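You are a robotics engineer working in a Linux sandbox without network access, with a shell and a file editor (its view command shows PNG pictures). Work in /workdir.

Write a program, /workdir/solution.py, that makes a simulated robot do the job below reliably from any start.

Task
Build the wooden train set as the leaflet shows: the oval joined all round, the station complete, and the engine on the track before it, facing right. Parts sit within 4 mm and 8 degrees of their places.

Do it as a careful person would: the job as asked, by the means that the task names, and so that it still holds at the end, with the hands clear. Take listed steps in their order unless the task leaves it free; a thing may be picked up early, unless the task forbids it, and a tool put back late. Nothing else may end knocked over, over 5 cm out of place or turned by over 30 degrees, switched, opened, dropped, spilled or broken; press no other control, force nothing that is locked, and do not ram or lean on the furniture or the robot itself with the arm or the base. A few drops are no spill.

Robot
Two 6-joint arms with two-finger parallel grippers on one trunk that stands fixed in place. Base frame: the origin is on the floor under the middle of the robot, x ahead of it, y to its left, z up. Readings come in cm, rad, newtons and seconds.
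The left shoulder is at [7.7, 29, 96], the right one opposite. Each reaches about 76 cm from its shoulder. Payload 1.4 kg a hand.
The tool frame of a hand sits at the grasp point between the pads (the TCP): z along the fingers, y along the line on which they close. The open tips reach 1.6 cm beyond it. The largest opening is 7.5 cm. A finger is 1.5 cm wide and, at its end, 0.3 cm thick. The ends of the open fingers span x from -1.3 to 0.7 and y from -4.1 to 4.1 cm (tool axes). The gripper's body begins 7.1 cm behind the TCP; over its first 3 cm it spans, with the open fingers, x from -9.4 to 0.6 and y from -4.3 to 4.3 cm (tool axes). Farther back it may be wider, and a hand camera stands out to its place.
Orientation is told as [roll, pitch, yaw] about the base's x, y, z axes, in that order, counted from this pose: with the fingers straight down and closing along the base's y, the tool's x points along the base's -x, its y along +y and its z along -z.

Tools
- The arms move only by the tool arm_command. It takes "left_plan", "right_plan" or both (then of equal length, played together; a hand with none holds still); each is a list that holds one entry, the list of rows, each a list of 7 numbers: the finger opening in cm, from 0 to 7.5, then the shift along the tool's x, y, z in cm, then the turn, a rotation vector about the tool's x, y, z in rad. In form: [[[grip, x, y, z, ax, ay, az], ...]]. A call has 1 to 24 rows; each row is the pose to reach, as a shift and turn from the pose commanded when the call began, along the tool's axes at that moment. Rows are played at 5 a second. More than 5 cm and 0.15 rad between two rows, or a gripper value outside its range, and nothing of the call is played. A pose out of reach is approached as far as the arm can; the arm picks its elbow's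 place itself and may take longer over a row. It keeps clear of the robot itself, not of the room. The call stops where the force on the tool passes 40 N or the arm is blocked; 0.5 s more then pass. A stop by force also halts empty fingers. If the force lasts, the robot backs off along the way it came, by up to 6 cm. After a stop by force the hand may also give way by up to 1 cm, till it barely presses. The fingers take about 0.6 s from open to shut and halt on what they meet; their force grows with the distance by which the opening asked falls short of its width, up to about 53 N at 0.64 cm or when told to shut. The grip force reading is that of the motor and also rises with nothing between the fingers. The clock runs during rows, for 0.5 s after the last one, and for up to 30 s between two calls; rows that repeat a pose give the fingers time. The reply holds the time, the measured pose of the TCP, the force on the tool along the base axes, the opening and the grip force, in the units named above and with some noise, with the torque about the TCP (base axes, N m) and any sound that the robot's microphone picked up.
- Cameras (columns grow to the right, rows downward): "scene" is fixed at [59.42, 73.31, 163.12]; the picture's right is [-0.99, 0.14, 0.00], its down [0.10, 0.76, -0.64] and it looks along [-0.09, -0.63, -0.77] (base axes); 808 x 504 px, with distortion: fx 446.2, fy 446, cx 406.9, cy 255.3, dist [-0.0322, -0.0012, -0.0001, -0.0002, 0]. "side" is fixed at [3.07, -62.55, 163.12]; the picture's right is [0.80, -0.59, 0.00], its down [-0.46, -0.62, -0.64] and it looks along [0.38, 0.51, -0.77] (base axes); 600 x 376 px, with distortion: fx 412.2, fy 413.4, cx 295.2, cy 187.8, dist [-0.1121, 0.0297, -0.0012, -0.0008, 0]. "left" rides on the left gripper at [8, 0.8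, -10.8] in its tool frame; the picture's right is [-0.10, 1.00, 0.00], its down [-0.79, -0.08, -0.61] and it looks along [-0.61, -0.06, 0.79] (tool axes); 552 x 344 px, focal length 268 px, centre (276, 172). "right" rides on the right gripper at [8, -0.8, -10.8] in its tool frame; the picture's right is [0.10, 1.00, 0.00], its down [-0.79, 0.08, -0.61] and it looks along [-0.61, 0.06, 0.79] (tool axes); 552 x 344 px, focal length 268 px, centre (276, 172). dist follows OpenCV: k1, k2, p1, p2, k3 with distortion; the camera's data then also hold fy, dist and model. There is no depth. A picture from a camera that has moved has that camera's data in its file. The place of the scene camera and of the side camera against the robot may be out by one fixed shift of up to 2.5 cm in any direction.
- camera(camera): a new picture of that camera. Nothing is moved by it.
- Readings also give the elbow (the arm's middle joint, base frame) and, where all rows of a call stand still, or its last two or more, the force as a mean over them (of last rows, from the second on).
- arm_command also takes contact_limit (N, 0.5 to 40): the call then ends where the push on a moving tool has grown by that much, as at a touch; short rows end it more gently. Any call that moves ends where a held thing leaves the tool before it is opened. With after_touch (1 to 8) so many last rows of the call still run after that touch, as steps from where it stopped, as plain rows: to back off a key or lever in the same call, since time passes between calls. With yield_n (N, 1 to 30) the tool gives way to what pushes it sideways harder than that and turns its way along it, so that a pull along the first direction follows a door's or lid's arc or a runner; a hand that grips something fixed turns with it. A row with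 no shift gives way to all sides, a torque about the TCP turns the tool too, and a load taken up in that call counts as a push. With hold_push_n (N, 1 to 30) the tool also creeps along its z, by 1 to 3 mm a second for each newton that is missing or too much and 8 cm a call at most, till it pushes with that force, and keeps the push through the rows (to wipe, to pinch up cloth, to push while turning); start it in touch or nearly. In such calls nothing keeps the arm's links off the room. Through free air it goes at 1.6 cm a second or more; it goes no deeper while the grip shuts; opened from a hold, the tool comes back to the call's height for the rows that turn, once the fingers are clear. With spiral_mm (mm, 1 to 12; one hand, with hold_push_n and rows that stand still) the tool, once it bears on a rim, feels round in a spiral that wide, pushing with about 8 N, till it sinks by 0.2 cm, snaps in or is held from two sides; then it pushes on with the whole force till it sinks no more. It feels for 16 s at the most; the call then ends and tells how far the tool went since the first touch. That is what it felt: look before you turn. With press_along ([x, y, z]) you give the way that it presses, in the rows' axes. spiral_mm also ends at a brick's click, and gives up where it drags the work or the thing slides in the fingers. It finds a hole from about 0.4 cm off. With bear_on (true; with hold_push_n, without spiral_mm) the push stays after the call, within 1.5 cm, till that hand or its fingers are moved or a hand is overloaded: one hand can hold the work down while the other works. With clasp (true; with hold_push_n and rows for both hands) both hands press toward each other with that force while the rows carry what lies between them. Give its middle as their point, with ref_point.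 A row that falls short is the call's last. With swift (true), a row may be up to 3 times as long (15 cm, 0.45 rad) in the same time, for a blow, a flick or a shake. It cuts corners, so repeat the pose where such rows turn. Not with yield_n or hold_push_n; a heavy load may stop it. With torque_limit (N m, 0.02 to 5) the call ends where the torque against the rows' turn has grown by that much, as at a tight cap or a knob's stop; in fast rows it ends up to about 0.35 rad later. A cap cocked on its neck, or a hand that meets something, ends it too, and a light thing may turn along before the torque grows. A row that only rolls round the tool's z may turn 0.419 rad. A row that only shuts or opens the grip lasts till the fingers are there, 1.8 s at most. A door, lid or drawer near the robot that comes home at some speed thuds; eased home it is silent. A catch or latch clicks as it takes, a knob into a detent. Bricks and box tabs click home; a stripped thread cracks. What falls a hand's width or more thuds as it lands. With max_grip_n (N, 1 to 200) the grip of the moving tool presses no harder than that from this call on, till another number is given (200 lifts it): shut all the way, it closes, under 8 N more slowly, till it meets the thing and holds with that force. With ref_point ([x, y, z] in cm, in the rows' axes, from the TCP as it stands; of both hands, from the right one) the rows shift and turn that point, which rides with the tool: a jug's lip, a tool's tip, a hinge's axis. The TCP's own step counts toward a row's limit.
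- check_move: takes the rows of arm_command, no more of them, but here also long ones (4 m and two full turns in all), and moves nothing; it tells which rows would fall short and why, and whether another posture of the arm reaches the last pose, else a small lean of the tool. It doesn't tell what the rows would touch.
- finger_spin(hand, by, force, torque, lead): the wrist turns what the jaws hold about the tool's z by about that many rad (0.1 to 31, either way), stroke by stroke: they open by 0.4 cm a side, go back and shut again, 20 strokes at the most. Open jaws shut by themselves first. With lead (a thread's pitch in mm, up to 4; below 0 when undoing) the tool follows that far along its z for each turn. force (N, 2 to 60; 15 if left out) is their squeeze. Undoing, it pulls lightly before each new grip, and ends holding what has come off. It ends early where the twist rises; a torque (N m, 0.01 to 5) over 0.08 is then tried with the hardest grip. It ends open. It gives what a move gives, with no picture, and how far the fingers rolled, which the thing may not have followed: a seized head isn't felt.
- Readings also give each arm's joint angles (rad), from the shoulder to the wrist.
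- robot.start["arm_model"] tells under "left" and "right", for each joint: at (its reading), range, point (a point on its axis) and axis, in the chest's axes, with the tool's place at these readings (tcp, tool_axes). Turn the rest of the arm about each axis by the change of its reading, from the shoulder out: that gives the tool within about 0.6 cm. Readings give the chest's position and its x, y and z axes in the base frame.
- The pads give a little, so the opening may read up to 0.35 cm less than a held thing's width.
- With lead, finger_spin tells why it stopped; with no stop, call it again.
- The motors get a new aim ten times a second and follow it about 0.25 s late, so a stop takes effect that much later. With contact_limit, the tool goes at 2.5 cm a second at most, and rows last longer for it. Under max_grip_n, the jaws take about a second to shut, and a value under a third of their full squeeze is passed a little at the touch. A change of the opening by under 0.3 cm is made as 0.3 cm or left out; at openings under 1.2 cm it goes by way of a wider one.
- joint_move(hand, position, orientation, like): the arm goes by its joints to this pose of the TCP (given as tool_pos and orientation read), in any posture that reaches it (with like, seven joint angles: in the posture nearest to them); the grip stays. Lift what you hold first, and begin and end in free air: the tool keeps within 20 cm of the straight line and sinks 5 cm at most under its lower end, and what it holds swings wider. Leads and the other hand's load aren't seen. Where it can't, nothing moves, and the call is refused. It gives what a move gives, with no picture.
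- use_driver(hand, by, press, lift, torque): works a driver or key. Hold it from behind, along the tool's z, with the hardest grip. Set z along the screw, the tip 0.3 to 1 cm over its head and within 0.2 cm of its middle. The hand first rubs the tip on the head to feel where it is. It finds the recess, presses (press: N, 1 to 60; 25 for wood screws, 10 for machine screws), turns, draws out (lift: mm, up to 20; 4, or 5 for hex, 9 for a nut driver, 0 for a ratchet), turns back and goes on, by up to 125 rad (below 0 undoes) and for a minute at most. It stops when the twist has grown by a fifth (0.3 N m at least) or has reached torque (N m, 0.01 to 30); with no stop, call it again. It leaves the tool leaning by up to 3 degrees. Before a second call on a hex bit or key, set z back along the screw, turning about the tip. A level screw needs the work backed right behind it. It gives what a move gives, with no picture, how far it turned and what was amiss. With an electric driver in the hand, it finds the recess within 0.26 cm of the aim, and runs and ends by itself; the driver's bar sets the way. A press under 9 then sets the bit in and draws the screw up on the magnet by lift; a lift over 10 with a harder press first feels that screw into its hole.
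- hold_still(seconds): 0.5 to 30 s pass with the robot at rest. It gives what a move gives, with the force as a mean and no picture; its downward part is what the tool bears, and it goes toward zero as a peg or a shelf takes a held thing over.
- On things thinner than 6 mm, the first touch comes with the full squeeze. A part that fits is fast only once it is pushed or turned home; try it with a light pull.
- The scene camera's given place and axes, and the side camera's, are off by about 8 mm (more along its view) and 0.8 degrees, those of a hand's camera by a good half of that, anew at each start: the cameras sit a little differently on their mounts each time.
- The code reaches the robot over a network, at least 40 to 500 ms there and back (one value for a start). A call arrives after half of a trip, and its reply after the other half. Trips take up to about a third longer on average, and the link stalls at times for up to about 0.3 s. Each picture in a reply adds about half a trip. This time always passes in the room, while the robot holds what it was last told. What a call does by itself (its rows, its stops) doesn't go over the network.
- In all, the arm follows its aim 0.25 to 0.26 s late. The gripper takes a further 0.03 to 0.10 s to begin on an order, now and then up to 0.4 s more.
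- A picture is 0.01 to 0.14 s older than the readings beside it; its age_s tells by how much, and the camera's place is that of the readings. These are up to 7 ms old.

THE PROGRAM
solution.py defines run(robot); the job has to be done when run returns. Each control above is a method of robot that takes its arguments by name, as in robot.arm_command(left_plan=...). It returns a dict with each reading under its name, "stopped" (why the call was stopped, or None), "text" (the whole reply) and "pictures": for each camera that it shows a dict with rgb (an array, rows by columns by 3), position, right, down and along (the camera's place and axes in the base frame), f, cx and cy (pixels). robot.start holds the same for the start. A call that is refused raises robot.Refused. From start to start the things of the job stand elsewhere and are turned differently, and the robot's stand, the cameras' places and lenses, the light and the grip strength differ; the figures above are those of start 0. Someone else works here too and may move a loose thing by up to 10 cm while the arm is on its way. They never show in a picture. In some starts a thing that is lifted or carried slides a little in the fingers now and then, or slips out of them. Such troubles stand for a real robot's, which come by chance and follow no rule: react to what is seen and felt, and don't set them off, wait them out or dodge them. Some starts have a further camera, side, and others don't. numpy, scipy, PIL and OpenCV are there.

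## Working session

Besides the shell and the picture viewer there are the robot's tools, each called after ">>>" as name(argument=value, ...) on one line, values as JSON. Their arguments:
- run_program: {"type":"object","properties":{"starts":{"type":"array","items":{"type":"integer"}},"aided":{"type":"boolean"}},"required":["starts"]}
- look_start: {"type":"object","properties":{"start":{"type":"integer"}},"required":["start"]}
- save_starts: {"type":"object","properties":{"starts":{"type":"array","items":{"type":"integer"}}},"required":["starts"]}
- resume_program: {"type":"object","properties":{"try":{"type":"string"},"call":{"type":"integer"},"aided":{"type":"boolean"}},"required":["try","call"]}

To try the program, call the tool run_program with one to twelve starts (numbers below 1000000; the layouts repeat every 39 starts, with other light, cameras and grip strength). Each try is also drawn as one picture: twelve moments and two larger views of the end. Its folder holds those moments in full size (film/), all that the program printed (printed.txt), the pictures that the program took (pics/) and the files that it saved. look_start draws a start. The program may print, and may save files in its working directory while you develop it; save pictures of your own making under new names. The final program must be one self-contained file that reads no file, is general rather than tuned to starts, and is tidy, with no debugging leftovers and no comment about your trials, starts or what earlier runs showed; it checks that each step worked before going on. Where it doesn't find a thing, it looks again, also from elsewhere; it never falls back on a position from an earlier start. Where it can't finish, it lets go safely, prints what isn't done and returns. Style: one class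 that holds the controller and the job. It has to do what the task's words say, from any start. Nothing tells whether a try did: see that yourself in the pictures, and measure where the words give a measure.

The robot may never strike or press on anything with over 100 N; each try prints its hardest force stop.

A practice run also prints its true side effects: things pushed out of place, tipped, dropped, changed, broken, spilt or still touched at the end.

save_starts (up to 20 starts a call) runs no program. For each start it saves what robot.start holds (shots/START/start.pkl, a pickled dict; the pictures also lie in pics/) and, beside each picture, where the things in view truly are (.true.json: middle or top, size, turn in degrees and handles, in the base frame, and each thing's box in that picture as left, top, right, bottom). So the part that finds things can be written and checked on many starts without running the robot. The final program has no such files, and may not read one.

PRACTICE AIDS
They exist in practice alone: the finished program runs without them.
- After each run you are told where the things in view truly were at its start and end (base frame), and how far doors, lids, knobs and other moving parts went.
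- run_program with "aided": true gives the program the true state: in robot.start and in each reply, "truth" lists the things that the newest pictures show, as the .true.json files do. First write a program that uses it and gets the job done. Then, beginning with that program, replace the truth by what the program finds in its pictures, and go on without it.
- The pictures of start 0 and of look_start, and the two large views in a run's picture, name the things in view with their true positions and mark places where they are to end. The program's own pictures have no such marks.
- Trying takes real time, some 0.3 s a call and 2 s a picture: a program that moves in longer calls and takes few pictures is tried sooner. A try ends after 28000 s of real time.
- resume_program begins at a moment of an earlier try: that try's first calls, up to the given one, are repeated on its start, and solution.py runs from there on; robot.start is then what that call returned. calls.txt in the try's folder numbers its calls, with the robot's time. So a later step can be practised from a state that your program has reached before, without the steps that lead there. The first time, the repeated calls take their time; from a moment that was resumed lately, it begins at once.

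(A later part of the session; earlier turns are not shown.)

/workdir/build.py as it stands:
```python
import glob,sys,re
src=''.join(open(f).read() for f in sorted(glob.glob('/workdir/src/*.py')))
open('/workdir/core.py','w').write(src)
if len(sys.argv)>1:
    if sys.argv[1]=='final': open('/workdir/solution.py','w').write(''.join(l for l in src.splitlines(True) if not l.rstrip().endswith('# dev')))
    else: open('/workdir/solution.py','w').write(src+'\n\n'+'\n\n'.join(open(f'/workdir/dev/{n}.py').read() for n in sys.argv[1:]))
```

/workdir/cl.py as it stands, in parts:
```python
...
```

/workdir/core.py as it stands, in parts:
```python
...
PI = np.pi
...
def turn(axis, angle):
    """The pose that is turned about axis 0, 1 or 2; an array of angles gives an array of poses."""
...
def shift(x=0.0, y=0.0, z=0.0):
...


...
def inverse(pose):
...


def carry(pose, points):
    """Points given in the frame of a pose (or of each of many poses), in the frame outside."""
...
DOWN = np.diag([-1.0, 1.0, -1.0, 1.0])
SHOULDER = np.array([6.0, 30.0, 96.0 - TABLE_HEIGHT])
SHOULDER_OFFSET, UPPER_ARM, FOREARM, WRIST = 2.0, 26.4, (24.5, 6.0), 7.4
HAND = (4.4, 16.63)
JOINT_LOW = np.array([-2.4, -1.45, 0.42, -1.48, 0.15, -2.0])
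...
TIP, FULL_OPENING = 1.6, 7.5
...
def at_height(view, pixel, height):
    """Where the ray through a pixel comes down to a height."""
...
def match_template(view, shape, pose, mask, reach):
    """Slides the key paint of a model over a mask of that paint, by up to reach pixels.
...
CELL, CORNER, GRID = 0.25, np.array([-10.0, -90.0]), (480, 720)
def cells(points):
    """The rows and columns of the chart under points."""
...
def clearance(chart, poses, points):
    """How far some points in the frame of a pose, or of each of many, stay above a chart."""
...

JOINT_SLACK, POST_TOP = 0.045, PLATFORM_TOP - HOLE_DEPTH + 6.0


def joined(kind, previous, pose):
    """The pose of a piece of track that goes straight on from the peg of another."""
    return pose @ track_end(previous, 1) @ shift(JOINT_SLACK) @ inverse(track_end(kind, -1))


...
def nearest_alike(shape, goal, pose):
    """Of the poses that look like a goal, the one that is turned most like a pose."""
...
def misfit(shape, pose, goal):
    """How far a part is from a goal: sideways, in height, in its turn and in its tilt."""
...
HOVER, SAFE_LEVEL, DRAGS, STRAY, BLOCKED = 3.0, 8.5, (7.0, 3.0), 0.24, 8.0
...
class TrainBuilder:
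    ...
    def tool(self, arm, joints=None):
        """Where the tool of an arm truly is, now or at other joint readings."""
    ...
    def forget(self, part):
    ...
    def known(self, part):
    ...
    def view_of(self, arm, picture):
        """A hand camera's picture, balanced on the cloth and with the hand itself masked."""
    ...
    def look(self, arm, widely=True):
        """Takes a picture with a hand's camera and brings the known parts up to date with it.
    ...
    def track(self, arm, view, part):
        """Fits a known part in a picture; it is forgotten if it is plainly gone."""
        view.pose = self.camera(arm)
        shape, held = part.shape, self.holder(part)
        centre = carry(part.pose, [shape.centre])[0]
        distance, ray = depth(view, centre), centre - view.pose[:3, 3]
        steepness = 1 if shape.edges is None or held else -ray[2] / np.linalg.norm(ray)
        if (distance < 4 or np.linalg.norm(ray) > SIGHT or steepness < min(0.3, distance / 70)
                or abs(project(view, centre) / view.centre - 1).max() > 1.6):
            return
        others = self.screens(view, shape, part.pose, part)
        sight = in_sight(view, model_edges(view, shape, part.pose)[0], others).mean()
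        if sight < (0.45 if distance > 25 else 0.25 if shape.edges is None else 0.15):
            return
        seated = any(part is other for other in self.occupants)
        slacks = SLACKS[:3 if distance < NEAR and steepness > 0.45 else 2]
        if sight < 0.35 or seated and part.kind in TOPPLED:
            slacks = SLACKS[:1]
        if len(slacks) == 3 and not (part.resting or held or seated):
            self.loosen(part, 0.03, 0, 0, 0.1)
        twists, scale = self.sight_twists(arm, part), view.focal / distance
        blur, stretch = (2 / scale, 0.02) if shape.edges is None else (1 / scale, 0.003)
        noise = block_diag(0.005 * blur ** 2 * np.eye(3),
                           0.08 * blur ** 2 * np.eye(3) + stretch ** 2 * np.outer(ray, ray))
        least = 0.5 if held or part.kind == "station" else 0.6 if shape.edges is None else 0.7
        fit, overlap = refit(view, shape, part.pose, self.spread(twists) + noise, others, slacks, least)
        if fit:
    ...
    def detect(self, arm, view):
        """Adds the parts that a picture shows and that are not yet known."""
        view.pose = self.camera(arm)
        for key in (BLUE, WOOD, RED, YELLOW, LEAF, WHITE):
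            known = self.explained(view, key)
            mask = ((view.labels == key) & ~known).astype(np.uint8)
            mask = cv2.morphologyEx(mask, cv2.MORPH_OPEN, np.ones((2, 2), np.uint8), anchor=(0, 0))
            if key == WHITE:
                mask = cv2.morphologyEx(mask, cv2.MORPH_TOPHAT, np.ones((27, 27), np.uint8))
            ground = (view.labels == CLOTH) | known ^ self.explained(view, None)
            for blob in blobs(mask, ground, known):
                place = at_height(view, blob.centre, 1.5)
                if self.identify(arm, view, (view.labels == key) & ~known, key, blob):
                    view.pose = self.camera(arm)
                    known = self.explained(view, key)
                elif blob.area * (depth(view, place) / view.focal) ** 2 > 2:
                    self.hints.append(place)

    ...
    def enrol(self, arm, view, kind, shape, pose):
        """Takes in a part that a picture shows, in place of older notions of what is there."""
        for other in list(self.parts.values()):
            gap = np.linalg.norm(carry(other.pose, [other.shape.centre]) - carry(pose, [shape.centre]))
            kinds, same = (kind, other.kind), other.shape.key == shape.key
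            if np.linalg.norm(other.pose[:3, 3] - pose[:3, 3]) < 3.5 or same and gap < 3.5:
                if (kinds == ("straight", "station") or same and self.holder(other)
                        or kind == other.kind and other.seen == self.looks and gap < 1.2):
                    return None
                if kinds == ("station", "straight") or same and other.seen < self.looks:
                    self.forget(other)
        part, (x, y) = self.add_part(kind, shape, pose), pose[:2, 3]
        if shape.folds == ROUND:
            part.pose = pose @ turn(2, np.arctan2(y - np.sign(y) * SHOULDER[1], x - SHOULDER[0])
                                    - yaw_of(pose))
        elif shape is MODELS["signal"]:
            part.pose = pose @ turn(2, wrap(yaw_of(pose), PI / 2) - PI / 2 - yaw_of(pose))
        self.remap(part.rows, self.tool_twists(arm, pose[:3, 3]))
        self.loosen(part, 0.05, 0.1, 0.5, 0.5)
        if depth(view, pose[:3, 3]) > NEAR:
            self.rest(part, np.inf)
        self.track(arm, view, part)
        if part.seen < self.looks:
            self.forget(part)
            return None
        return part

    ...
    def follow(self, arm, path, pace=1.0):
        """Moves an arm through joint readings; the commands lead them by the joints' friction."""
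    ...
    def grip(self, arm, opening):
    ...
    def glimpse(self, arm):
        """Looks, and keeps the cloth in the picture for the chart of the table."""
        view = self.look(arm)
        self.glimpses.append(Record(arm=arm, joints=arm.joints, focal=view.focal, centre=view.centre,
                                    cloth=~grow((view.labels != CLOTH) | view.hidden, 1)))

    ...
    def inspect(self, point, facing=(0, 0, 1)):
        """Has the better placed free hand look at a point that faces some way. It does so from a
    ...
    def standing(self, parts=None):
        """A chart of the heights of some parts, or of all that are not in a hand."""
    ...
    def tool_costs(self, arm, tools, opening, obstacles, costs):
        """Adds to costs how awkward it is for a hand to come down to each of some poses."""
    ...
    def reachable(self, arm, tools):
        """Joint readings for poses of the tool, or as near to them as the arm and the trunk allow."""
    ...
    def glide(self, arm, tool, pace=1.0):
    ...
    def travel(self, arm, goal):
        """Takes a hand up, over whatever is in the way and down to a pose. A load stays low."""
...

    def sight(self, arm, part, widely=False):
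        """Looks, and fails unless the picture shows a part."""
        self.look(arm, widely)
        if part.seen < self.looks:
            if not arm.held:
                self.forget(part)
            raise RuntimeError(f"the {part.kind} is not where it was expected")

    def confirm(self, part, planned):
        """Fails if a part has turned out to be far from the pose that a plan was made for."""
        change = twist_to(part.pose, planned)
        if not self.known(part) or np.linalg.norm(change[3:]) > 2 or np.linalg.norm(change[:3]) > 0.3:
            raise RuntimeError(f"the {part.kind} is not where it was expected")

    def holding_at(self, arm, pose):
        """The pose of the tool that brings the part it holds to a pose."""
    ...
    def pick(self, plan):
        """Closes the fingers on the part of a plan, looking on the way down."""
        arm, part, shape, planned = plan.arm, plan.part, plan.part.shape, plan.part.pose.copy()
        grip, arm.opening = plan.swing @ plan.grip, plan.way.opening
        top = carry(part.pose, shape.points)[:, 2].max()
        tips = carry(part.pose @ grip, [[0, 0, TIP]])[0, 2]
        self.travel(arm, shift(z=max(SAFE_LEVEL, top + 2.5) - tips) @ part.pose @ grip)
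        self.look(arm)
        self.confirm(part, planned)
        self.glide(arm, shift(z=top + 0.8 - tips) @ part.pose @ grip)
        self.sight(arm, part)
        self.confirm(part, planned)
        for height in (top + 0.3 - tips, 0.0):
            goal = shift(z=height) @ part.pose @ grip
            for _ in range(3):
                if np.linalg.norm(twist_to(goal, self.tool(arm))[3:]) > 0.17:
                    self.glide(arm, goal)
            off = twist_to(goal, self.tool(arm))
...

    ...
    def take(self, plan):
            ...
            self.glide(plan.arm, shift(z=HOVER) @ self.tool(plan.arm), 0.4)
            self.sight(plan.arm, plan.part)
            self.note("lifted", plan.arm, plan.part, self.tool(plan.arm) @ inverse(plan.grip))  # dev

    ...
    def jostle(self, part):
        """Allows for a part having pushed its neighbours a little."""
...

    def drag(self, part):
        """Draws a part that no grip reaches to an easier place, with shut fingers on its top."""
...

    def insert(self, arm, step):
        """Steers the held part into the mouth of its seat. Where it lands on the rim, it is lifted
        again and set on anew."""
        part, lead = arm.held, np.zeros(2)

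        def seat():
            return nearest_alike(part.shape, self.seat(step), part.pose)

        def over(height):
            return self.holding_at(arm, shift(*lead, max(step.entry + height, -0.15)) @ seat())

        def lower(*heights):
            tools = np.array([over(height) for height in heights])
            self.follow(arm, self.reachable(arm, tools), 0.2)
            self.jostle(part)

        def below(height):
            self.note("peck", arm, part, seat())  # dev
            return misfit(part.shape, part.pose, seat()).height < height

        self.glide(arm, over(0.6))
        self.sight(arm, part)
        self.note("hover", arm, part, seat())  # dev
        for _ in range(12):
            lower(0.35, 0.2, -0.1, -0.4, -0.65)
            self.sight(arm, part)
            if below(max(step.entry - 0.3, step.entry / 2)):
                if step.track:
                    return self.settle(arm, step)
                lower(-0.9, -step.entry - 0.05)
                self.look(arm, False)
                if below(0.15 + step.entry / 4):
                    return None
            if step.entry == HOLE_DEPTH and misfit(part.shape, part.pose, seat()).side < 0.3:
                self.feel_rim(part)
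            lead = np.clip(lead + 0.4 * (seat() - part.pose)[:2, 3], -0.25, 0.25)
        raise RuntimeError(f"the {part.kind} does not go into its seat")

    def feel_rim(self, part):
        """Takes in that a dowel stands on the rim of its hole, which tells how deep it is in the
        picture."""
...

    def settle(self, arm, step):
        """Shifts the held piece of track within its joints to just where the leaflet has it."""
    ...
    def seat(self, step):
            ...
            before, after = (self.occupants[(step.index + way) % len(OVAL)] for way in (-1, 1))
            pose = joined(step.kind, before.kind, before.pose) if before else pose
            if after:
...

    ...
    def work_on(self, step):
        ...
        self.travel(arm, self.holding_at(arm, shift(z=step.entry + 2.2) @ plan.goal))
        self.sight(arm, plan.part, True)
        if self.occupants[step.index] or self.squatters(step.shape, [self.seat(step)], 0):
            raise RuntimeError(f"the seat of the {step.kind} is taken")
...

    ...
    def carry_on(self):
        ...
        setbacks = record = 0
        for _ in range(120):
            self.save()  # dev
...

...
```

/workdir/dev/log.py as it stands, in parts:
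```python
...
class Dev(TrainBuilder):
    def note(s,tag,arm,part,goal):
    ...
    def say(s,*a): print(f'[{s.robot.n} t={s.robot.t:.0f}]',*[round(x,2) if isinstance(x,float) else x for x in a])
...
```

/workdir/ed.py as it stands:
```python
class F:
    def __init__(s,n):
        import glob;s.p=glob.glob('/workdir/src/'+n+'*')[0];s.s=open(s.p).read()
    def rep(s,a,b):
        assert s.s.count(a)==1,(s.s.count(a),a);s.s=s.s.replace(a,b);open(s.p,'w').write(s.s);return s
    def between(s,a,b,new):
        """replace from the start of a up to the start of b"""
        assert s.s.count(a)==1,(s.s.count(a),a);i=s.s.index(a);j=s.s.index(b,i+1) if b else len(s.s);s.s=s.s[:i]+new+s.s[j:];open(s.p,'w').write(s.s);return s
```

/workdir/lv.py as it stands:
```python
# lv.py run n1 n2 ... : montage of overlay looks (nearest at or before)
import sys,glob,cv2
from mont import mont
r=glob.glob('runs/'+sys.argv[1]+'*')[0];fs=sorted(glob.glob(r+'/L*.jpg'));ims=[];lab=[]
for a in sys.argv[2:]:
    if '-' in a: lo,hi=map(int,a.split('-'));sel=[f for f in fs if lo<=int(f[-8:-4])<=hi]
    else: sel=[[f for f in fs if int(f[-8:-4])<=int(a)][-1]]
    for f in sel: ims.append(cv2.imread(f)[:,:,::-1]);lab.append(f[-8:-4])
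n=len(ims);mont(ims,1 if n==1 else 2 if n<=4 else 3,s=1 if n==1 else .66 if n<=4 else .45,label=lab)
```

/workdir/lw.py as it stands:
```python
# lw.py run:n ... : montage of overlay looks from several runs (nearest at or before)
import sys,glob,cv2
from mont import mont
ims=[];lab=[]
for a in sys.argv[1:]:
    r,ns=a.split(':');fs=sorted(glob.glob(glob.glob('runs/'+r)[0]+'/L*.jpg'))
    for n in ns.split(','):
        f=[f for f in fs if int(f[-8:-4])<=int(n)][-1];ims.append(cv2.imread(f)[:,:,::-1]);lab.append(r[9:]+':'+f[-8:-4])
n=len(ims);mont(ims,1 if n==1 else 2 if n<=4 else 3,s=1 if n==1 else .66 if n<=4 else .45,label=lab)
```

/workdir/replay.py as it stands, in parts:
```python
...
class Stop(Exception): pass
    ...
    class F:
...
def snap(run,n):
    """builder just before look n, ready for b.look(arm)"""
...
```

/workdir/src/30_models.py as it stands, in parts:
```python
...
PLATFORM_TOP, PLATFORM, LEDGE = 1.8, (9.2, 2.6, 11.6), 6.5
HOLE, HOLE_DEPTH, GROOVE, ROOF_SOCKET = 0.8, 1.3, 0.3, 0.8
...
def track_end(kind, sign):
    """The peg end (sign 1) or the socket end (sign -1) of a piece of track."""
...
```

```bash
cd /workdir && cat > p2.py <<'EOF'
from ed import F
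l=F('45')
l.rep('''def joined(kind, previous, pose):
''','''def joined(kind, previous, pose, slack=JOINT_SLACK):
''').rep("@ shift(JOINT_SLACK) @ inverse(track_end(kind, -1))","@ shift(slack) @ inverse(track_end(kind, -1))")
l.rep("JOINT_SLACK, POST_TOP = 0.045, PLATFORM_TOP - HOLE_DEPTH + 6.0","JOINT_SLACK, ENTRY_SLACK, POST_TOP = 0.045, 0.075, PLATFORM_TOP - HOLE_DEPTH + 6.0")
w=F('60')
w.rep("pose = joined(step.kind, before.kind, before.pose) if before else pose","pose = joined(step.kind, before.kind, before.pose, ENTRY_SLACK) if before else pose")
w.between("    def sight(self","    def confirm(",'''    def sight(self, arm, part, roughly=False):
        """Looks, and fails unless the picture shows a part. Roughly, its paint being in the right
        place will do, as the edges are lost in a very flat view."""
        view = self.look(arm, False)
        if part.seen < self.looks and not (roughly and self.known(part) and match_template(
                view, part.shape, part.pose, view.labels == part.shape.key, 3)[0] > 0.55):
            if not arm.held:
                self.forget(part)
            raise RuntimeError(f"the {part.kind} is not where it was expected")

''')
w.rep('''        self.glide(arm, shift(z=top + 0.8 - tips) @ part.pose @ grip)
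        self.sight(arm, part)
''','''        self.glide(arm, shift(z=top + 0.8 - tips) @ part.pose @ grip)
        self.sight(arm, part, roughly=True)
''')
w.rep("            self.sight(plan.arm, plan.part)\n","            self.sight(plan.arm, plan.part, roughly=True)\n")
w.rep('''        self.sight(arm, plan.part, True)
''','''        self.look(arm)
''')
w.between("    def drag(self","    def insert(",'''    def plan_drag(self, part):
        """The easiest way to draw a part along with shut fingers: hooked behind it or, failing
        that, pressed on its top."""
        obstacles, chart, best = self.obstacles(part), self.standing([part]), Record(cost=np.inf)
        tops = carry(part.pose, np.vstack([part.shape.centre, part.shape.grasps[0].sites]))
        tops[:, 2] = chart[cells(tops)]
        ways = np.vstack([length * turn(2, np.arange(24) * PI / 12)[:, :3, 0] for length in DRAGS])
        swept = [shift(*share * ways.T) @ part.pose for share in (0.35, 0.7, 1)]
        crowding = sum(np.where(clearance(other, poses, part.shape.sole) < -0.1, price, 0)
                       for (other, price), poses in product(obstacles, swept))
        obstacles.append((np.full(GRID, 0.7), np.inf))
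        for arm in self.arms:
            ease = np.linalg.norm((tops[0] + ways)[:, :2] - (38, 20 * arm.side), axis=1)
            choice = (ease + crowding).argmin()
            way = ways[choice]
            behind = tops[0] - np.outer(np.arange(0, 12, CELL), way / np.linalg.norm(way))
            hook = behind[(chart[cells(behind)] < tops[0, 2] - 0.5).argmax() + 2] - (0, 0, 0.2)
            spots = self.random.integers(len(tops), size=40000)
            yaw, tilt, roll = self.random.uniform((-PI, 0, -PI), (PI, 1.45, PI), (len(spots), 3)).T
            tools = (shift(*np.vstack([hook, tops[1:]])[spots].T) @ turn(2, yaw)
                     @ shift(0.4 * tilt, 0, 0.3) @ turn(1, -tilt) @ turn(2, roll) @ DOWN
                     @ shift(z=-TIP))
            costs = crowding[choice] + tilt + 3 * (spots > 0)
            for pose in (np.eye(4), shift(*way)):
                costs = self.tool_costs(arm, pose @ tools, 0.0, obstacles, costs)
            if costs.min() < best.cost:
                best = Record(cost=costs.min(), arm=arm, way=way, tool=tools[costs.argmin()])
                best.hook = spots[costs.argmin()] == 0  # dev
        return best

    def drag(self, part):
        """Draws a part that no grip reaches to an easier place."""
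        plan, planned = self.plan_drag(part), part.pose.copy()
        self.say("drag", part.kind, plan.cost, plan.cost < 99 and (plan.way, plan.hook))  # dev
        if plan.cost == np.inf:
            self.forget(part)
            raise RuntimeError(f"the {part.kind} is out of reach")
        arm, touch = plan.arm, inverse(part.pose) @ plan.tool
        self.grip(arm, 0.0)
        self.travel(arm, shift(z=HOVER) @ plan.tool)
        self.sight(arm, part, roughly=True)
        self.confirm(part, planned)
        for height, pace in ((0.8, 1.0), (-0.7, 0.3)):
            self.glide(arm, shift(z=height) @ part.pose @ touch, pace)
        self.glide(arm, shift(*plan.way - (0, 0, 0.7)) @ part.pose @ touch, 0.2)
        self.glide(arm, shift(z=HOVER) @ self.tool(arm), 0.4)
        self.forget(part)
        self.inspect(carry(planned, [part.shape.centre])[0] + 0.7 * plan.way)

''')
w.between("    def insert(","    def feel_rim(",'''    def insert(self, arm, step):
        """Steers the held part into the mouth of its seat. Where it lands on the rim, it is lifted
        again and set on anew, after some tries all round the seat."""
        part, lead, aside = arm.held, np.zeros(2), np.zeros(2)

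        def seat():
            return nearest_alike(part.shape, self.seat(step), part.pose)

        def over(height):
            return self.holding_at(arm, shift(*lead + aside, max(step.entry + height, -0.15)) @ seat())

        def lower(*heights):
            tools = np.array([over(height) for height in heights])
            self.follow(arm, self.reachable(arm, tools), 0.2)
            self.jostle(part)

        def below(height):
            self.note("peck", arm, part, seat())  # dev
            return misfit(part.shape, part.pose, seat()).height < height

        self.glide(arm, over(0.6))
        self.sight(arm, part)
        self.note("hover", arm, part, seat())  # dev
        for attempt in range(12):
            aside = 0.11 * (attempt > 3) * turn(2, 2.4 * attempt)[:2, 0]
            lower(0.35, 0.2, -0.1, -0.4, -0.65)
            self.sight(arm, part)
            if below(max(step.entry - 0.3, step.entry / 2)):
                if step.track:
                    return self.settle(arm, step)
                lower(-0.9, -step.entry - 0.05)
                self.look(arm, False)
                if below(0.15 + step.entry / 4):
                    return None
            if step.entry == HOLE_DEPTH and misfit(part.shape, part.pose, seat()).side < 0.3:
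                self.feel_rim(part)
            lead = np.clip(lead + 0.4 * (aside + (seat() - part.pose)[:2, 3]), -0.25, 0.25)
        raise RuntimeError(f"the {part.kind} does not go into its seat")

''')
w.rep("for _ in range(120):","for _ in range(200):")
c=F('50')
c.rep('''                place = at_height(view, blob.centre, 1.5)
                if self.identify''','''                place = at_height(view, blob.centre, 1.5)
                if np.linalg.norm(abs(place[:2]) - SHOULDER[:2]) > REACH + 6:
                    continue
                if self.identify''')
c.rep('''        if len(slacks) == 3 and''','''        if len(slacks) == 3 and''')
c.rep("steepness < min(0.3, distance / 70)","steepness < min(0.3, distance / 80)")
c.rep('''        part, (x, y) = self.add_part''','''        if np.linalg.norm(abs(pose[:2, 3]) - SHOULDER[:2]) > REACH + 3:
            return None
        part, (x, y) = self.add_part''')
a=F('20')
a.rep("HAND = (4.4, 16.63)","HAND, REACH = (4.4, 16.63), 76.0")
EOF
python3 p2.py && python3 - <<'EOF'
import sys;sys.path.insert(0,'/workdir')
from ed import F
c=F('50')
c.rep('''                if np.linalg.norm(abs(place[:2]) - SHOULDER[:2]) > REACH + 6:
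                    continue
''','')
c.rep('''        if np.linalg.norm(abs(pose[:2, 3]) - SHOULDER[:2]) > REACH + 3:
            return None
''','')
c.rep('''                    if overlap > 0.5 and merit > best.merit:
''','''                    away = np.linalg.norm(abs(carry(fit.pose, [shape.centre])[0, :2]) - SHOULDER[:2])
                    if overlap > 0.5 and away < REACH + 3 and merit > best.merit:
''')
EOF
python3 build.py rec log main && cat > t37.py <<'EOF'
from replay import *
for a in sys.argv[1:]:
    r,ns=a.split(':')
    for n in map(int,ns.split(',')):
        b,arm,pic=snap(r,n);before=dict(b.parts);v=b.view_of(arm,pic)
        p=min(b.parts.values(),key=lambda p:np.linalg.norm(carry(p.pose,[p.shape.centre])[0]-b.tool(arm)[:3,3]))
        v=b.look(arm,False)
        print(a,n,p.kind,p.seen==b.looks,b.known(p),match_template(v,p.shape,p.pose,v.labels==p.shape.key,3)[0])
EOF
python3 t37.py 032_start0:101,613,624 032_start13:283,471,482,491 032_start16:312,323,334,345; ls runs/032_start13/S04[0-3]* runs/032_start0/S04[0-3]*
```

```text
032_start0:101,613,624 101 curve False True 0.11897727128373072
032_start0:101,613,624 613 tree False True 0.6583796337679313
032_start0:101,613,624 624 tree False True 0.6614730603695558
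032_start13:283,471,482,491 283 curve True True 0.8311889562783807
032_start13:283,471,482,491 471 curve False True 0.890539882560298
032_start13:283,471,482,491 482 curve False True 0.8882499908511273
032_start13:283,471,482,491 491 curve False True 0.900094301767975
032_start16:312,323,334,345 312 curve True True 0.8013007225270188
032_start16:312,323,334,345 323 curve True True 0.8283340502015861
032_start16:312,323,334,345 334 curve True True 0.8097669431917431
032_start16:312,323,334,345 345 curve True True 0.8508605993403568
runs/032_start0/S0400.pkl
runs/032_start0/S0421.pkl
runs/032_start0/S0431.pkl
runs/032_start0/S0433.pkl
runs/032_start13/S0405.pkl
runs/032_start13/S0421.pkl
runs/032_start13/S0431.pkl
runs/032_start13/S0433.pkl
```

```bash
cd /workdir && echo /workdir/runs/032_start13/S0421.pkl > resume.txt && sed -n 419,423p runs/032_start13/calls.txt | cut -c1-100
```

```text
419 528.4 s arm_command
420 529.4 s arm_command
421 529.6 s camera
422 532.0 s arm_command
423 535.8 s arm_command
```

>>> resume_program(try="032_start13", call=421)

```text
start 13: the program ran to its end; ended at 1022 s after 332 calls; force stops 0; side effects: none; picture: runs/033_start13/film.png
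truly, at the start (base frame, cm): toy station middle [46.5, 11.7, 74.9], turned 22.0 degrees; curved track middle [76.1, -12.1, 74.6], turned 126.0 degrees; curved track middle [49.2, -8.7, 74.6], turned 139.0 degrees; curved track middle [47.3, -20.1, 74.6], turned 170.0 degrees; curved track middle [36.9, -5.9, 74.6], turned -84.0 degrees; straight track middle [41.9, -32.8, 74.6], turned -1.0 degrees; curved track middle [63.6, 21.0, 74.6], turned 113.0 degrees; curved track middle [49.4, 31.8, 74.6], turned 52.0 degrees; curved track middle [55.4, 45.9, 74.6], turned 74.0 degrees; curved track middle [33.0, 31.4, 74.6], turned -91.0 degrees; toy engine middle [37.5, 55.3, 76.6], turned -111.0 degrees; roof post middle [36.5, -14.9, 77.0], turned -25.0 degrees; roof post middle [30.8, -24.0, 77.0], turned 47.0 degrees; toy signal middle [66.4, -26.7, 77.5], turned -82.0 degrees; toy tree middle [65.4, 56.2, 77.3], turned -167.0 degrees; toy tree middle [64.5, -33.5, 77.3], turned 66.0 degrees
truly, at the end (base frame, cm): toy station middle [35.5, 6.3, 74.9], turned -90.0 degrees; curved track middle [31.5, 16.8, 74.6], turned -112.0 degrees; curved track middle [44.9, -9.8, 74.6], turned 23.0 degrees; curved track middle [36.4, 22.3, 74.6], turned -157.0 degrees; curved track middle [49.9, -4.3, 74.6], turned 68.0 degrees; straight track middle [50.8, 7.2, 74.6], turned 90.0 degrees; curved track middle [44.0, 22.7, 74.6], turned 157.0 degrees; curved track middle [37.4, -10.1, 74.6], turned -22.0 degrees; curved track middle [49.5, 17.7, 74.6], turned 113.0 degrees; curved track middle [31.9, -5.2, 74.6], turned -67.0 degrees; toy engine middle [30.6, 6.2, 77.6], turned -88.0 degrees; roof post middle [36.6, 9.3, 77.5], turned 134.0 degrees; roof post middle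 [36.6, 3.2, 77.5], turned -28.0 degrees; toy signal middle [34.6, -1.2, 78.0], turned -90.0 degrees; toy tree middle [40.7, -1.1, 77.8], turned -71.0 degrees; toy tree middle [40.5, 13.8, 77.8], turned 169.0 degrees
0 retries;  [753 t=1022] END sta 0.0/0.0/0, cur 1.3/0.1/0, cur 1.1/0.1/0, cur 0.9/0.1/0, cur 1.5/0.1/0, str 1.3/0.2/0, cur 0.9/0.1/0, cur 0.9/0.1/1, cur 0.5/0.1/0, cur 0.8/0.1/0, eng 0.3/0.5/1, sig 0.5/-0.0/1, tre 1.0/-0.3/0, tre 0.4/0.0/0, pos 0.4/0.0/0, pos 0.4/0.0/0, roo 0.6/0.1/0
```

```bash
cd /workdir && head -40 runs/033_start13/log.txt | cut -c1-120; echo /workdir/runs/032_start0/S0421.pkl > resume.txt
```

```text
[421 t=0] step 9 curve [ 75.93 -12.7 ] inf True False
[421 t=0] aside curve [ 75.93 -12.7 ] inf
[421 t=0] drag curve 4.08 (array([-6.76, -1.81,  0.  ]), np.True_)
[431 t=549] doubt 9 [ 75.11 -12.51   0.6 ]
[433 t=552] step 9 curve [ 75.68 -12.72] inf True False
[433 t=552] aside curve [ 75.68 -12.72] inf
[433 t=552] drag curve 4.4 (array([-6.76, -1.81,  0.  ]), np.False_)
[446 t=579] doubt 9 [ 74.64 -12.67   0.6 ]
[448 t=583] step 9 curve [ 75.14 -12.83] inf True False
[448 t=583] aside curve [ 75.14 -12.83] inf
[448 t=583] drag curve 4.03 (array([-6.76, -1.81,  0.  ]), np.True_)
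[457 t=600] doubt 9 [ 73.65 -12.84   0.6 ]
[459 t=603] step 9 curve [ 74.18 -12.98] 13.58 False 0.5
  [467] grip curve r d=[-0.8 -0.6 -0.7] rot=[-0.   0.2  0. ] q=0.95 w=7.18
  [470] lifted curve r d=[-2.1  0.1  0.5] rot=[-0.1  0.5  0. ] q=0.95 w=3.86
  [473] down curve r d=[-0.1  0.7  0.1] rot=[-0.2 -0.1 -0.2] q=0.50 w=3.86
[476 t=624] doubt 9 [ 55.62 -15.45   0.59]
[478 t=628] step 9 curve [ 56.64 -14.76] 2.84 True 0.0
  [485] grip curve r d=[ 0.8 -0.8  0.1] rot=[-0.  -0.2 -0.2] q=0.98 w=5.34
  [488] lifted curve r d=[0.3 0.7 0.6] rot=[ 0.2 -0.1 -1.5] q=0.97 w=3.94
  [492] hover curve r d=[-1.9  0.6 18.8] rot=[-0.  -0.1 -0.1] q=0.86 w=3.94
  [494] peck curve r d=[-1.3 -1.1  4.2] rot=[-0.2 -0.  -0.1] q=0.94 w=3.94
  [494] settle curve r d=[-1.3 -1.1  4.2] rot=[-0.2 -0.  -0.1] q=0.94 w=3.94
  [496] settle curve r d=[-0.4  0.4  0.2] rot=[-0.2  0.1  0. ] q=0.72 w=3.94
  [499] after curve r d=[-0.4  0.7  0.5] rot=[-0.3 -0.1  0.6] q=0.79 w=5.03
[506 t=673] END sta 0.0/0.0/0, cur 1.2/0.1/0, cur 1.3/0.1/0, cur 0.5/0.1/0, cur 0.5/0.2/1, STRAIGHT, cur 0.6/0.2/0, cur 
[506 t=673] doubt 5 [50.27  6.17 -0.02]
[509 t=680] doubt 5 [50.27  6.18 -0.02]
[511 t=684] doubt 10 [50.37  7.    0.6 ]
[513 t=686] step 10 engine [37.23 55.32] 0.92 False 0.0
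  [519] grip engine l d=[ 0.  -0.9  0.4] rot=[ 0.1 -0.   0. ] q=0.85 w=4.17
  [522] lifted engine l d=[-0.  -1.   1.9] rot=[ 0.1 -0.1  0.4] q=0.90 w=2.69
  [525] down engine l d=[-0.3  0.2 -0.4] rot=[-0.4  0.2  0. ] q=0.90 w=2.69
[528 t=705] step 10 engine [37.16 55.27] 0.49 True 0.0
  [536] grip engine l d=[0.1 0.9 0.2] rot=[ 0.  -0.1  0. ] q=0.88 w=4.21
  [539] lifted engine l d=[-1.3  1.8  0. ] rot=[ 0.6  0.4 -0.2] q=0.89 w=2.69
  [544] hover engine l d=[-3.3  1.7  6.9] rot=[0.3 0.3 0. ] q=0.86 w=2.69
  [546] peck engine l d=[-1.  -0.4 -0.2] rot=[-0.1 -0.  -0. ] q=0.81 w=2.69
  [548] peck engine l d=[-0.8 -0.4  0.5] rot=[-0.  -0.1  0. ] q=0.81 w=2.69
  [551] after engine l d=[-0.  -0.7 -0.3] rot=[-0.4 -0.7  1.4] q=0.74 w=3.82
```

>>> resume_program(try="032_start0", call=421)

```text
start 0: the program ran to its end; ended at 749 s after 163 calls; force stops 0; side effects: none; picture: runs/034_start0/film.png
truly, at the start (base frame, cm): toy station middle [43.5, 6.0, 74.9], turned -87.0 degrees; curved track middle [66.3, -25.6, 74.6], turned -13.0 degrees; curved track middle [52.5, -20.3, 74.6], turned 123.0 degrees; curved track middle [42.2, -23.0, 74.6], turned -105.0 degrees; curved track middle [32.0, -18.5, 74.6], turned -75.0 degrees; straight track middle [39.8, -35.7, 74.6], turned -25.0 degrees; curved track middle [61.3, 23.5, 74.6], turned 136.0 degrees; curved track middle [48.9, 22.3, 74.6], turned -140.0 degrees; curved track middle [51.6, 35.6, 74.6], turned 107.0 degrees; curved track middle [31.8, 25.7, 74.6], turned -96.0 degrees; toy engine middle [39.5, 43.1, 76.6], turned 15.0 degrees; roof post middle [61.4, -6.8, 77.0], turned -131.0 degrees; roof post middle [62.7, -47.3, 77.0], turned 2.0 degrees; toy signal middle [50.8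, -31.1, 77.5], turned -53.0 degrees; toy tree middle [80.4, 44.9, 77.3], turned -61.0 degrees; toy tree middle [64.5, -0.6, 77.3], turned -82.0 degrees
truly, at the end (base frame, cm): toy station middle [34.9, 5.5, 74.9], turned -89.0 degrees; curved track middle [30.9, 16.0, 74.6], turned -112.0 degrees; curved track middle [44.7, -10.3, 74.6], turned 24.0 degrees; curved track middle [37.1, -10.9, 74.6], turned -22.0 degrees; curved track middle [31.5, -5.9, 74.6], turned -68.0 degrees; straight track middle [50.2, 6.7, 74.6], turned 91.0 degrees; curved track middle [35.8, 21.7, 74.6], turned -156.0 degrees; curved track middle [48.9, 17.1, 74.6], turned 113.0 degrees; curved track middle [43.3, 22.1, 74.6], turned 158.0 degrees; curved track middle [49.6, -4.8, 74.6], turned 69.0 degrees; toy engine middle [30.1, 5.3, 77.6], turned -89.0 degrees; roof post middle [36.1, 2.6, 77.5], turned 61.0 degrees; roof post middle [36.1, 8.5, 77.5], turned 108.0 degrees; toy signal middle [34.2, -2.0, 78.0], turned -89.0 degrees; toy tree middle [40.3, -1.9, 77.8], turned -154.0 degrees; toy tree middle [40.0, 13.2, 77.8], turned -56.0 degrees
0 retries;  [584 t=749] END sta 0.0/0.0/0, cur 1.1/0.0/1, cur 0.6/0.0/0, cur 0.5/0.1/0, cur 0.8/0.1/1, str 0.3/0.1/0, cur 0.8/-0.1/0, cur 1.0/-0.1/0, cur 0.6/-0.0/0, cur 0.3/-0.0/0, eng 1.4/-0.0/0, sig 0.9/-0.0/1, tre 0.6/0.0/0, tre 0.9/0.0/0, pos 0.4/-0.0/0, pos 0.6/0.0/0, roo 1.0/0.1/0
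```

```bash
cd /workdir; head -36 runs/034_start0/log.txt | cut -c1-120; python3 cl.py 033_start13 422 430 | cut -c1-150;  python3 cl.py 033_start13 449 456 | cut -c1-150; python3 lw.py 033_start13:425,451,501,504,506,509
```

```text
[421 t=0] step 13 tree [80.71 46.35] inf True False
[421 t=0] aside tree [80.71 46.35] inf
[421 t=0] drag tree 5.98 (array([-6.06, -3.5 ,  0.  ]), np.False_)
[431 t=532] doubt 13 [75.26 44.42  1.57]
[433 t=535] aside tree [78.27 45.47] inf
[433 t=535] drag tree 1.49 (array([-6.06, -3.5 ,  0.  ]), np.True_)
[442 t=550] doubt 13 [74.35 44.36  1.57]
[444 t=552] aside tree [77.36 45.55] inf
[444 t=552] drag tree 1.41 (array([-6.06, -3.5 ,  0.  ]), np.True_)
[453 t=567] doubt 13 [73.52 39.39  1.57]
[455 t=570] aside tree [76.74 39.36] 4.68
  [462] grip tree l d=[0.7 0.5 0.6] rot=[-0.1  0.   0. ] q=0.66 w=4.54
  [465] lifted tree l d=[-2.  -0.1  0.1] rot=[ 0.1  0.9 -0.1] q=0.65 w=3.08
  [469] down tree l d=[ 0.6 -0.6  1.1] rot=[ 0.6 -0.3 -0.1] q=0.86 w=3.05
[472 t=595] step 13 tree [53.38 32.05] 0.56 True 0.0
  [478] grip tree l d=[-0.4 -1.3  0.3] rot=[-0.1 -0.  -0. ] q=0.74 w=4.54
  [481] lifted tree l d=[0.3 1.7 1.8] rot=[ 0.4 -0.3  0.1] q=0.93 w=3.08
  [486] hover tree l d=[-0.7  0.4 18.3] rot=[-0.2  0.2 -0. ] q=0.79 w=3.08
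  [488] peck tree l d=[ 0.4 -0.6  7.3] rot=[-0.3  0.1  0. ] q=0.77 w=3.08
  [490] peck tree l d=[ 0.4 -0.7 -0.1] rot=[-0.4  0.2 -0. ] q=0.71 w=3.08
  [493] after tree l d=[ 0.3 -0.2 -0. ] rot=[0.2 0.1 0. ] q=0.81 w=4.2
[493 t=623] step 14 post [ 64.46 -46.33] 3.63 True 0.0
  [502] grip post r d=[-0.3 -0.1 -1.2] rot=[ 0.   0.1 -0.1] q=1.00 w=2.91
  [505] lifted post r d=[-1.1  0.3 -0.7] rot=[-0.1 -0.1  0.1] q=1.00 w=1.37
  [509] hover post r d=[ 0.1 -0.2 20. ] rot=[ 0.1 -0.2 -0. ] q=1.00 w=1.37
  [511] peck post r d=[-0.  -0.4  7.8] rot=[ 0. -0. -0.] q=1.00 w=1.37
  [513] peck post r d=[ 0.1 -0.2  0.1] rot=[ 0.1 -0.  -0. ] q=1.00 w=1.37
  [516] after post r d=[ 0.   0.1 -0. ] rot=[0.2 0.  0. ] q=1.00 w=2.46
[516 t=655] step 15 post [62.48 -5.82] 3.17 False 0.0
  [523] grip post r d=[ 0.9 -0.1  0.3] rot=[ 0.  -0.2 -0.1] q=0.99 w=2.86
  [526] lifted post r d=[-0.5  0.   0.4] rot=[0.  0.1 0. ] q=0.97 w=1.4
  [529] down post r d=[ 0.9  0.6 -0.5] rot=[-0.3 -0.4  0. ] q=0.98 w=1.4
[532 t=671] step 15 post [ 50.59 -19.71] 0.59 True 0.0
  [538] grip post r d=[ 0.1  1.2 -0.7] rot=[0.  0.  0.1] q=0.99 w=2.88
  [541] lifted post r d=[ 0.  -0.4  0.1] rot=[-0.4  0.1 -0.2] q=0.94 w=1.37
  [546] hover post r d=[-1.1 -0.3 18.4] rot=[-0.2  0.1  0. ] q=0.98 w=1.37
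422 arm_c r 2 [ 0.  0.  0.  0. -0. -0. -0.] pos [36.6, -9.35, 78.63] F [1.3, 1.4, -1.0] q [0.5  0.64 1.78 0.67 1.57 0.84]  
423 arm_c r 20 [  0.   -39.29  11.76   1.56  -0.86  -0.67   0.89] pos [77.72, -10.99, 79.33] F [-2.9, -0.9, 0.5] q [ 0.23  1.5   0.58 -0.04  1.68  1.4
424 arm_c r 1 [ 0.  0. -0. -0. -0. -0. -0.] pos [77.72, -10.99, 79.34] F [-3.1, -0.6, 0.9] q [ 0.23  1.5   0.58 -0.04  1.68  1.48]  
425 cam right
426 arm_c r 4 [ 0.   -0.14 -1.45  1.06 -0.01 -0.01  0.01] pos [77.86, -11.18, 77.15] F [-7.4, -1.5, 2.4] q [ 0.22  1.58  0.53 -0.08  1.68  1.48]  
427 arm_c r 5 [ 0.    0.58 -1.41  0.57  0.    0.01 -0.01] pos [78.06, -10.99, 76.4] F [-2.8, -0.7, 1.1] q [ 0.23  1.64  0.45 -0.07  1.69  1.48]  
428 arm_c r 10 [ 0.   -0.96 -2.4  -6.26 -0.01 -0.    0.  ] pos [71.51, -12.74, 76.68] F [6.6, 1.0, -3.9] q [ 0.22  1.25  1.3  -0.55  1.68  1.48]  
429 arm_c r 3 [ 0.   -0.18  3.21 -1.37 -0.02 -0.   -0.  ] pos [71.44, -12.77, 79.68] F [4.5, 1.0, -2.3] q [ 0.22  1.16  1.34 -0.5   1.68  1.48]  
430 arm_c r 18 [  0.     2.91   5.69 -11.89   0.52   0.16  -1.19] pos [62.53, -9.82, 89.68] F [-1.3, -1.2, 0.5] q [0.42 1.03 0.72 0.8  1.97 0.53]  
449 arm_c r 2 [ 0.  0. -0. -0.  0. -0.  0.] pos [64.28, -18.66, 88.66] F [-3.6, -1.0, -0.3] q [0.26 1.05 0.69 0.84 1.96 0.54]  
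450 arm_c r 16 [ 0.   -1.83 11.78 12.6  -0.49 -0.17  0.92] pos [77.15, -11.37, 79.56] F [2.0, -0.1, 0.2] q [0.25 1.47 0.57 0.04 1.78 1.32]  
451 cam right
452 arm_c r 4 [ 0.    0.65 -1.6   1.05 -0.01  0.    0.  ] pos [77.1, -11.31, 77.18] F [-2.1, -0.5, 1.2] q [0.25 1.54 0.53 0.02 1.78 1.32]  
453 arm_c r 5 [ 0.    0.51 -1.33  0.7   0.    0.   -0.  ] pos [77.26, -11.23, 76.44] F [-3.3, -0.1, 1.4] q [0.25 1.58 0.5  0.01 1.78 1.32]  
454 arm_c r 10 [ 0.   -0.67 -2.99 -6.06 -0.01 -0.    0.  ] pos [70.92, -12.85, 76.99] F [2.8, 1.7, -0.9] q [ 0.25  1.2   1.31 -0.45  1.78  1.32]  
455 arm_c r 3 [ 0.   -1.06  3.43 -1.54 -0.02 -0.01  0.01] pos [70.86, -12.83, 79.94] F [2.2, 1.2, -1.7] q [ 0.25  1.12  1.34 -0.4   1.78  1.32]  
456 arm_c r 16 [  0.   -10.62  -0.58  -9.39   0.38   0.36  -1.12] pos [64.1, -22.98, 87.33] F [-2.6, -0.6, -0.1] q [0.15 0.95 0.92 0.68 1.74 0.21]  
```

View /workdir/v/a.png

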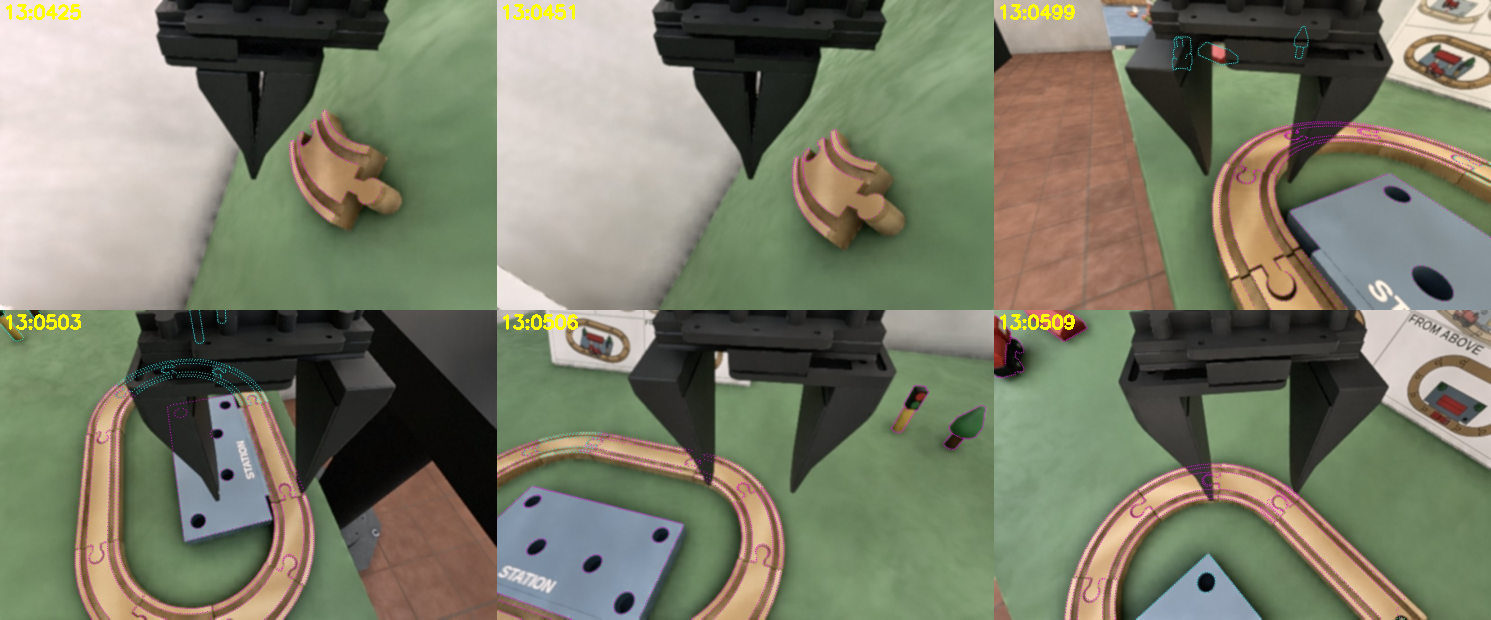

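```bash
cd /workdir && cat t34.py; python3 t34.py 033_start13 490 515 5; python3 lv.py 033_start13 506
```

```text
from replay import *
run=sys.argv[1];lo,hi=int(sys.argv[2]),int(sys.argv[3]);idx=list(map(int,sys.argv[4:]))
r=glob.glob('runs/'+run+'*')[0];np.set_printoptions(precision=1,suppress=True,linewidth=170)
last=None
for f in sorted(glob.glob(r+'/K*.pkl')):
    n=int(f[-8:-4])
    if lo<=n<=hi:
        d=pickle.load(open(f,'rb'));out=''
        for i in idx:
            g=d['site']@STEPS[i].pose;p=min((p for p in d['parts'].values() if p.kind==STEPS[i].kind),key=lambda p:np.linalg.norm(p.pose[:3,3]-g[:3,3]))
            t=twist_to(p.pose,g);out+=' | %d %s yaw %.1f %s'%(i,t[3:]*10,np.degrees(t[2]),'seen q%.2f'%p.quality if p.seen==d['looks'] else '')
        st=[p for p in d['parts'].values() if p.kind=='station'][0]
        print(last,'site',d['site'][:2,3].round(2).tolist(),round(np.degrees(yaw_of(d['site'])),1),'S' if st.seen==d['looks'] else '-',out);last=n
None site [30.16, 6.15] -90.0 -  | 5 [ 0.2 -0.5  0.3] yaw -0.3 
490 site [30.15, 6.15] -90.0 -  | 5 [ 0.2 -0.5  0.3] yaw -0.3 
492 site [30.16, 6.16] -90.0 S  | 5 [ 0.1 -0.6  0.3] yaw -0.3 
494 site [30.15, 6.17] -90.0 S  | 5 [ 0.2 -0.8  0.3] yaw -0.3 
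496 site [30.15, 6.18] -90.0 S  | 5 [ 0.2 -0.8  0.3] yaw -0.3 
499 site [30.15, 6.17] -90.0 S  | 5 [ 0.2 -0.9  0.3] yaw -0.3 
503 site [30.15, 6.16] -90.0 S  | 5 [ 0.2 -0.8  0.3] yaw -0.3 seen q0.93
506 site [30.17, 6.15] -89.9 S  | 5 [ 0.5 15.3  0.2] yaw 179.8 seen q0.72
509 site [30.16, 6.15] -89.9 -  | 5 [ 0.4 19.9  0.2] yaw 179.7 seen q0.73
511 site [30.16, 6.16] -89.9 -  | 5 [ 0.9 -0.3  0.2] yaw -0.3 seen q0.88
513 site [30.16, 6.16] -89.9 -  | 5 [ 0.8 -0.8  0.2] yaw -0.3 seen q0.90
```

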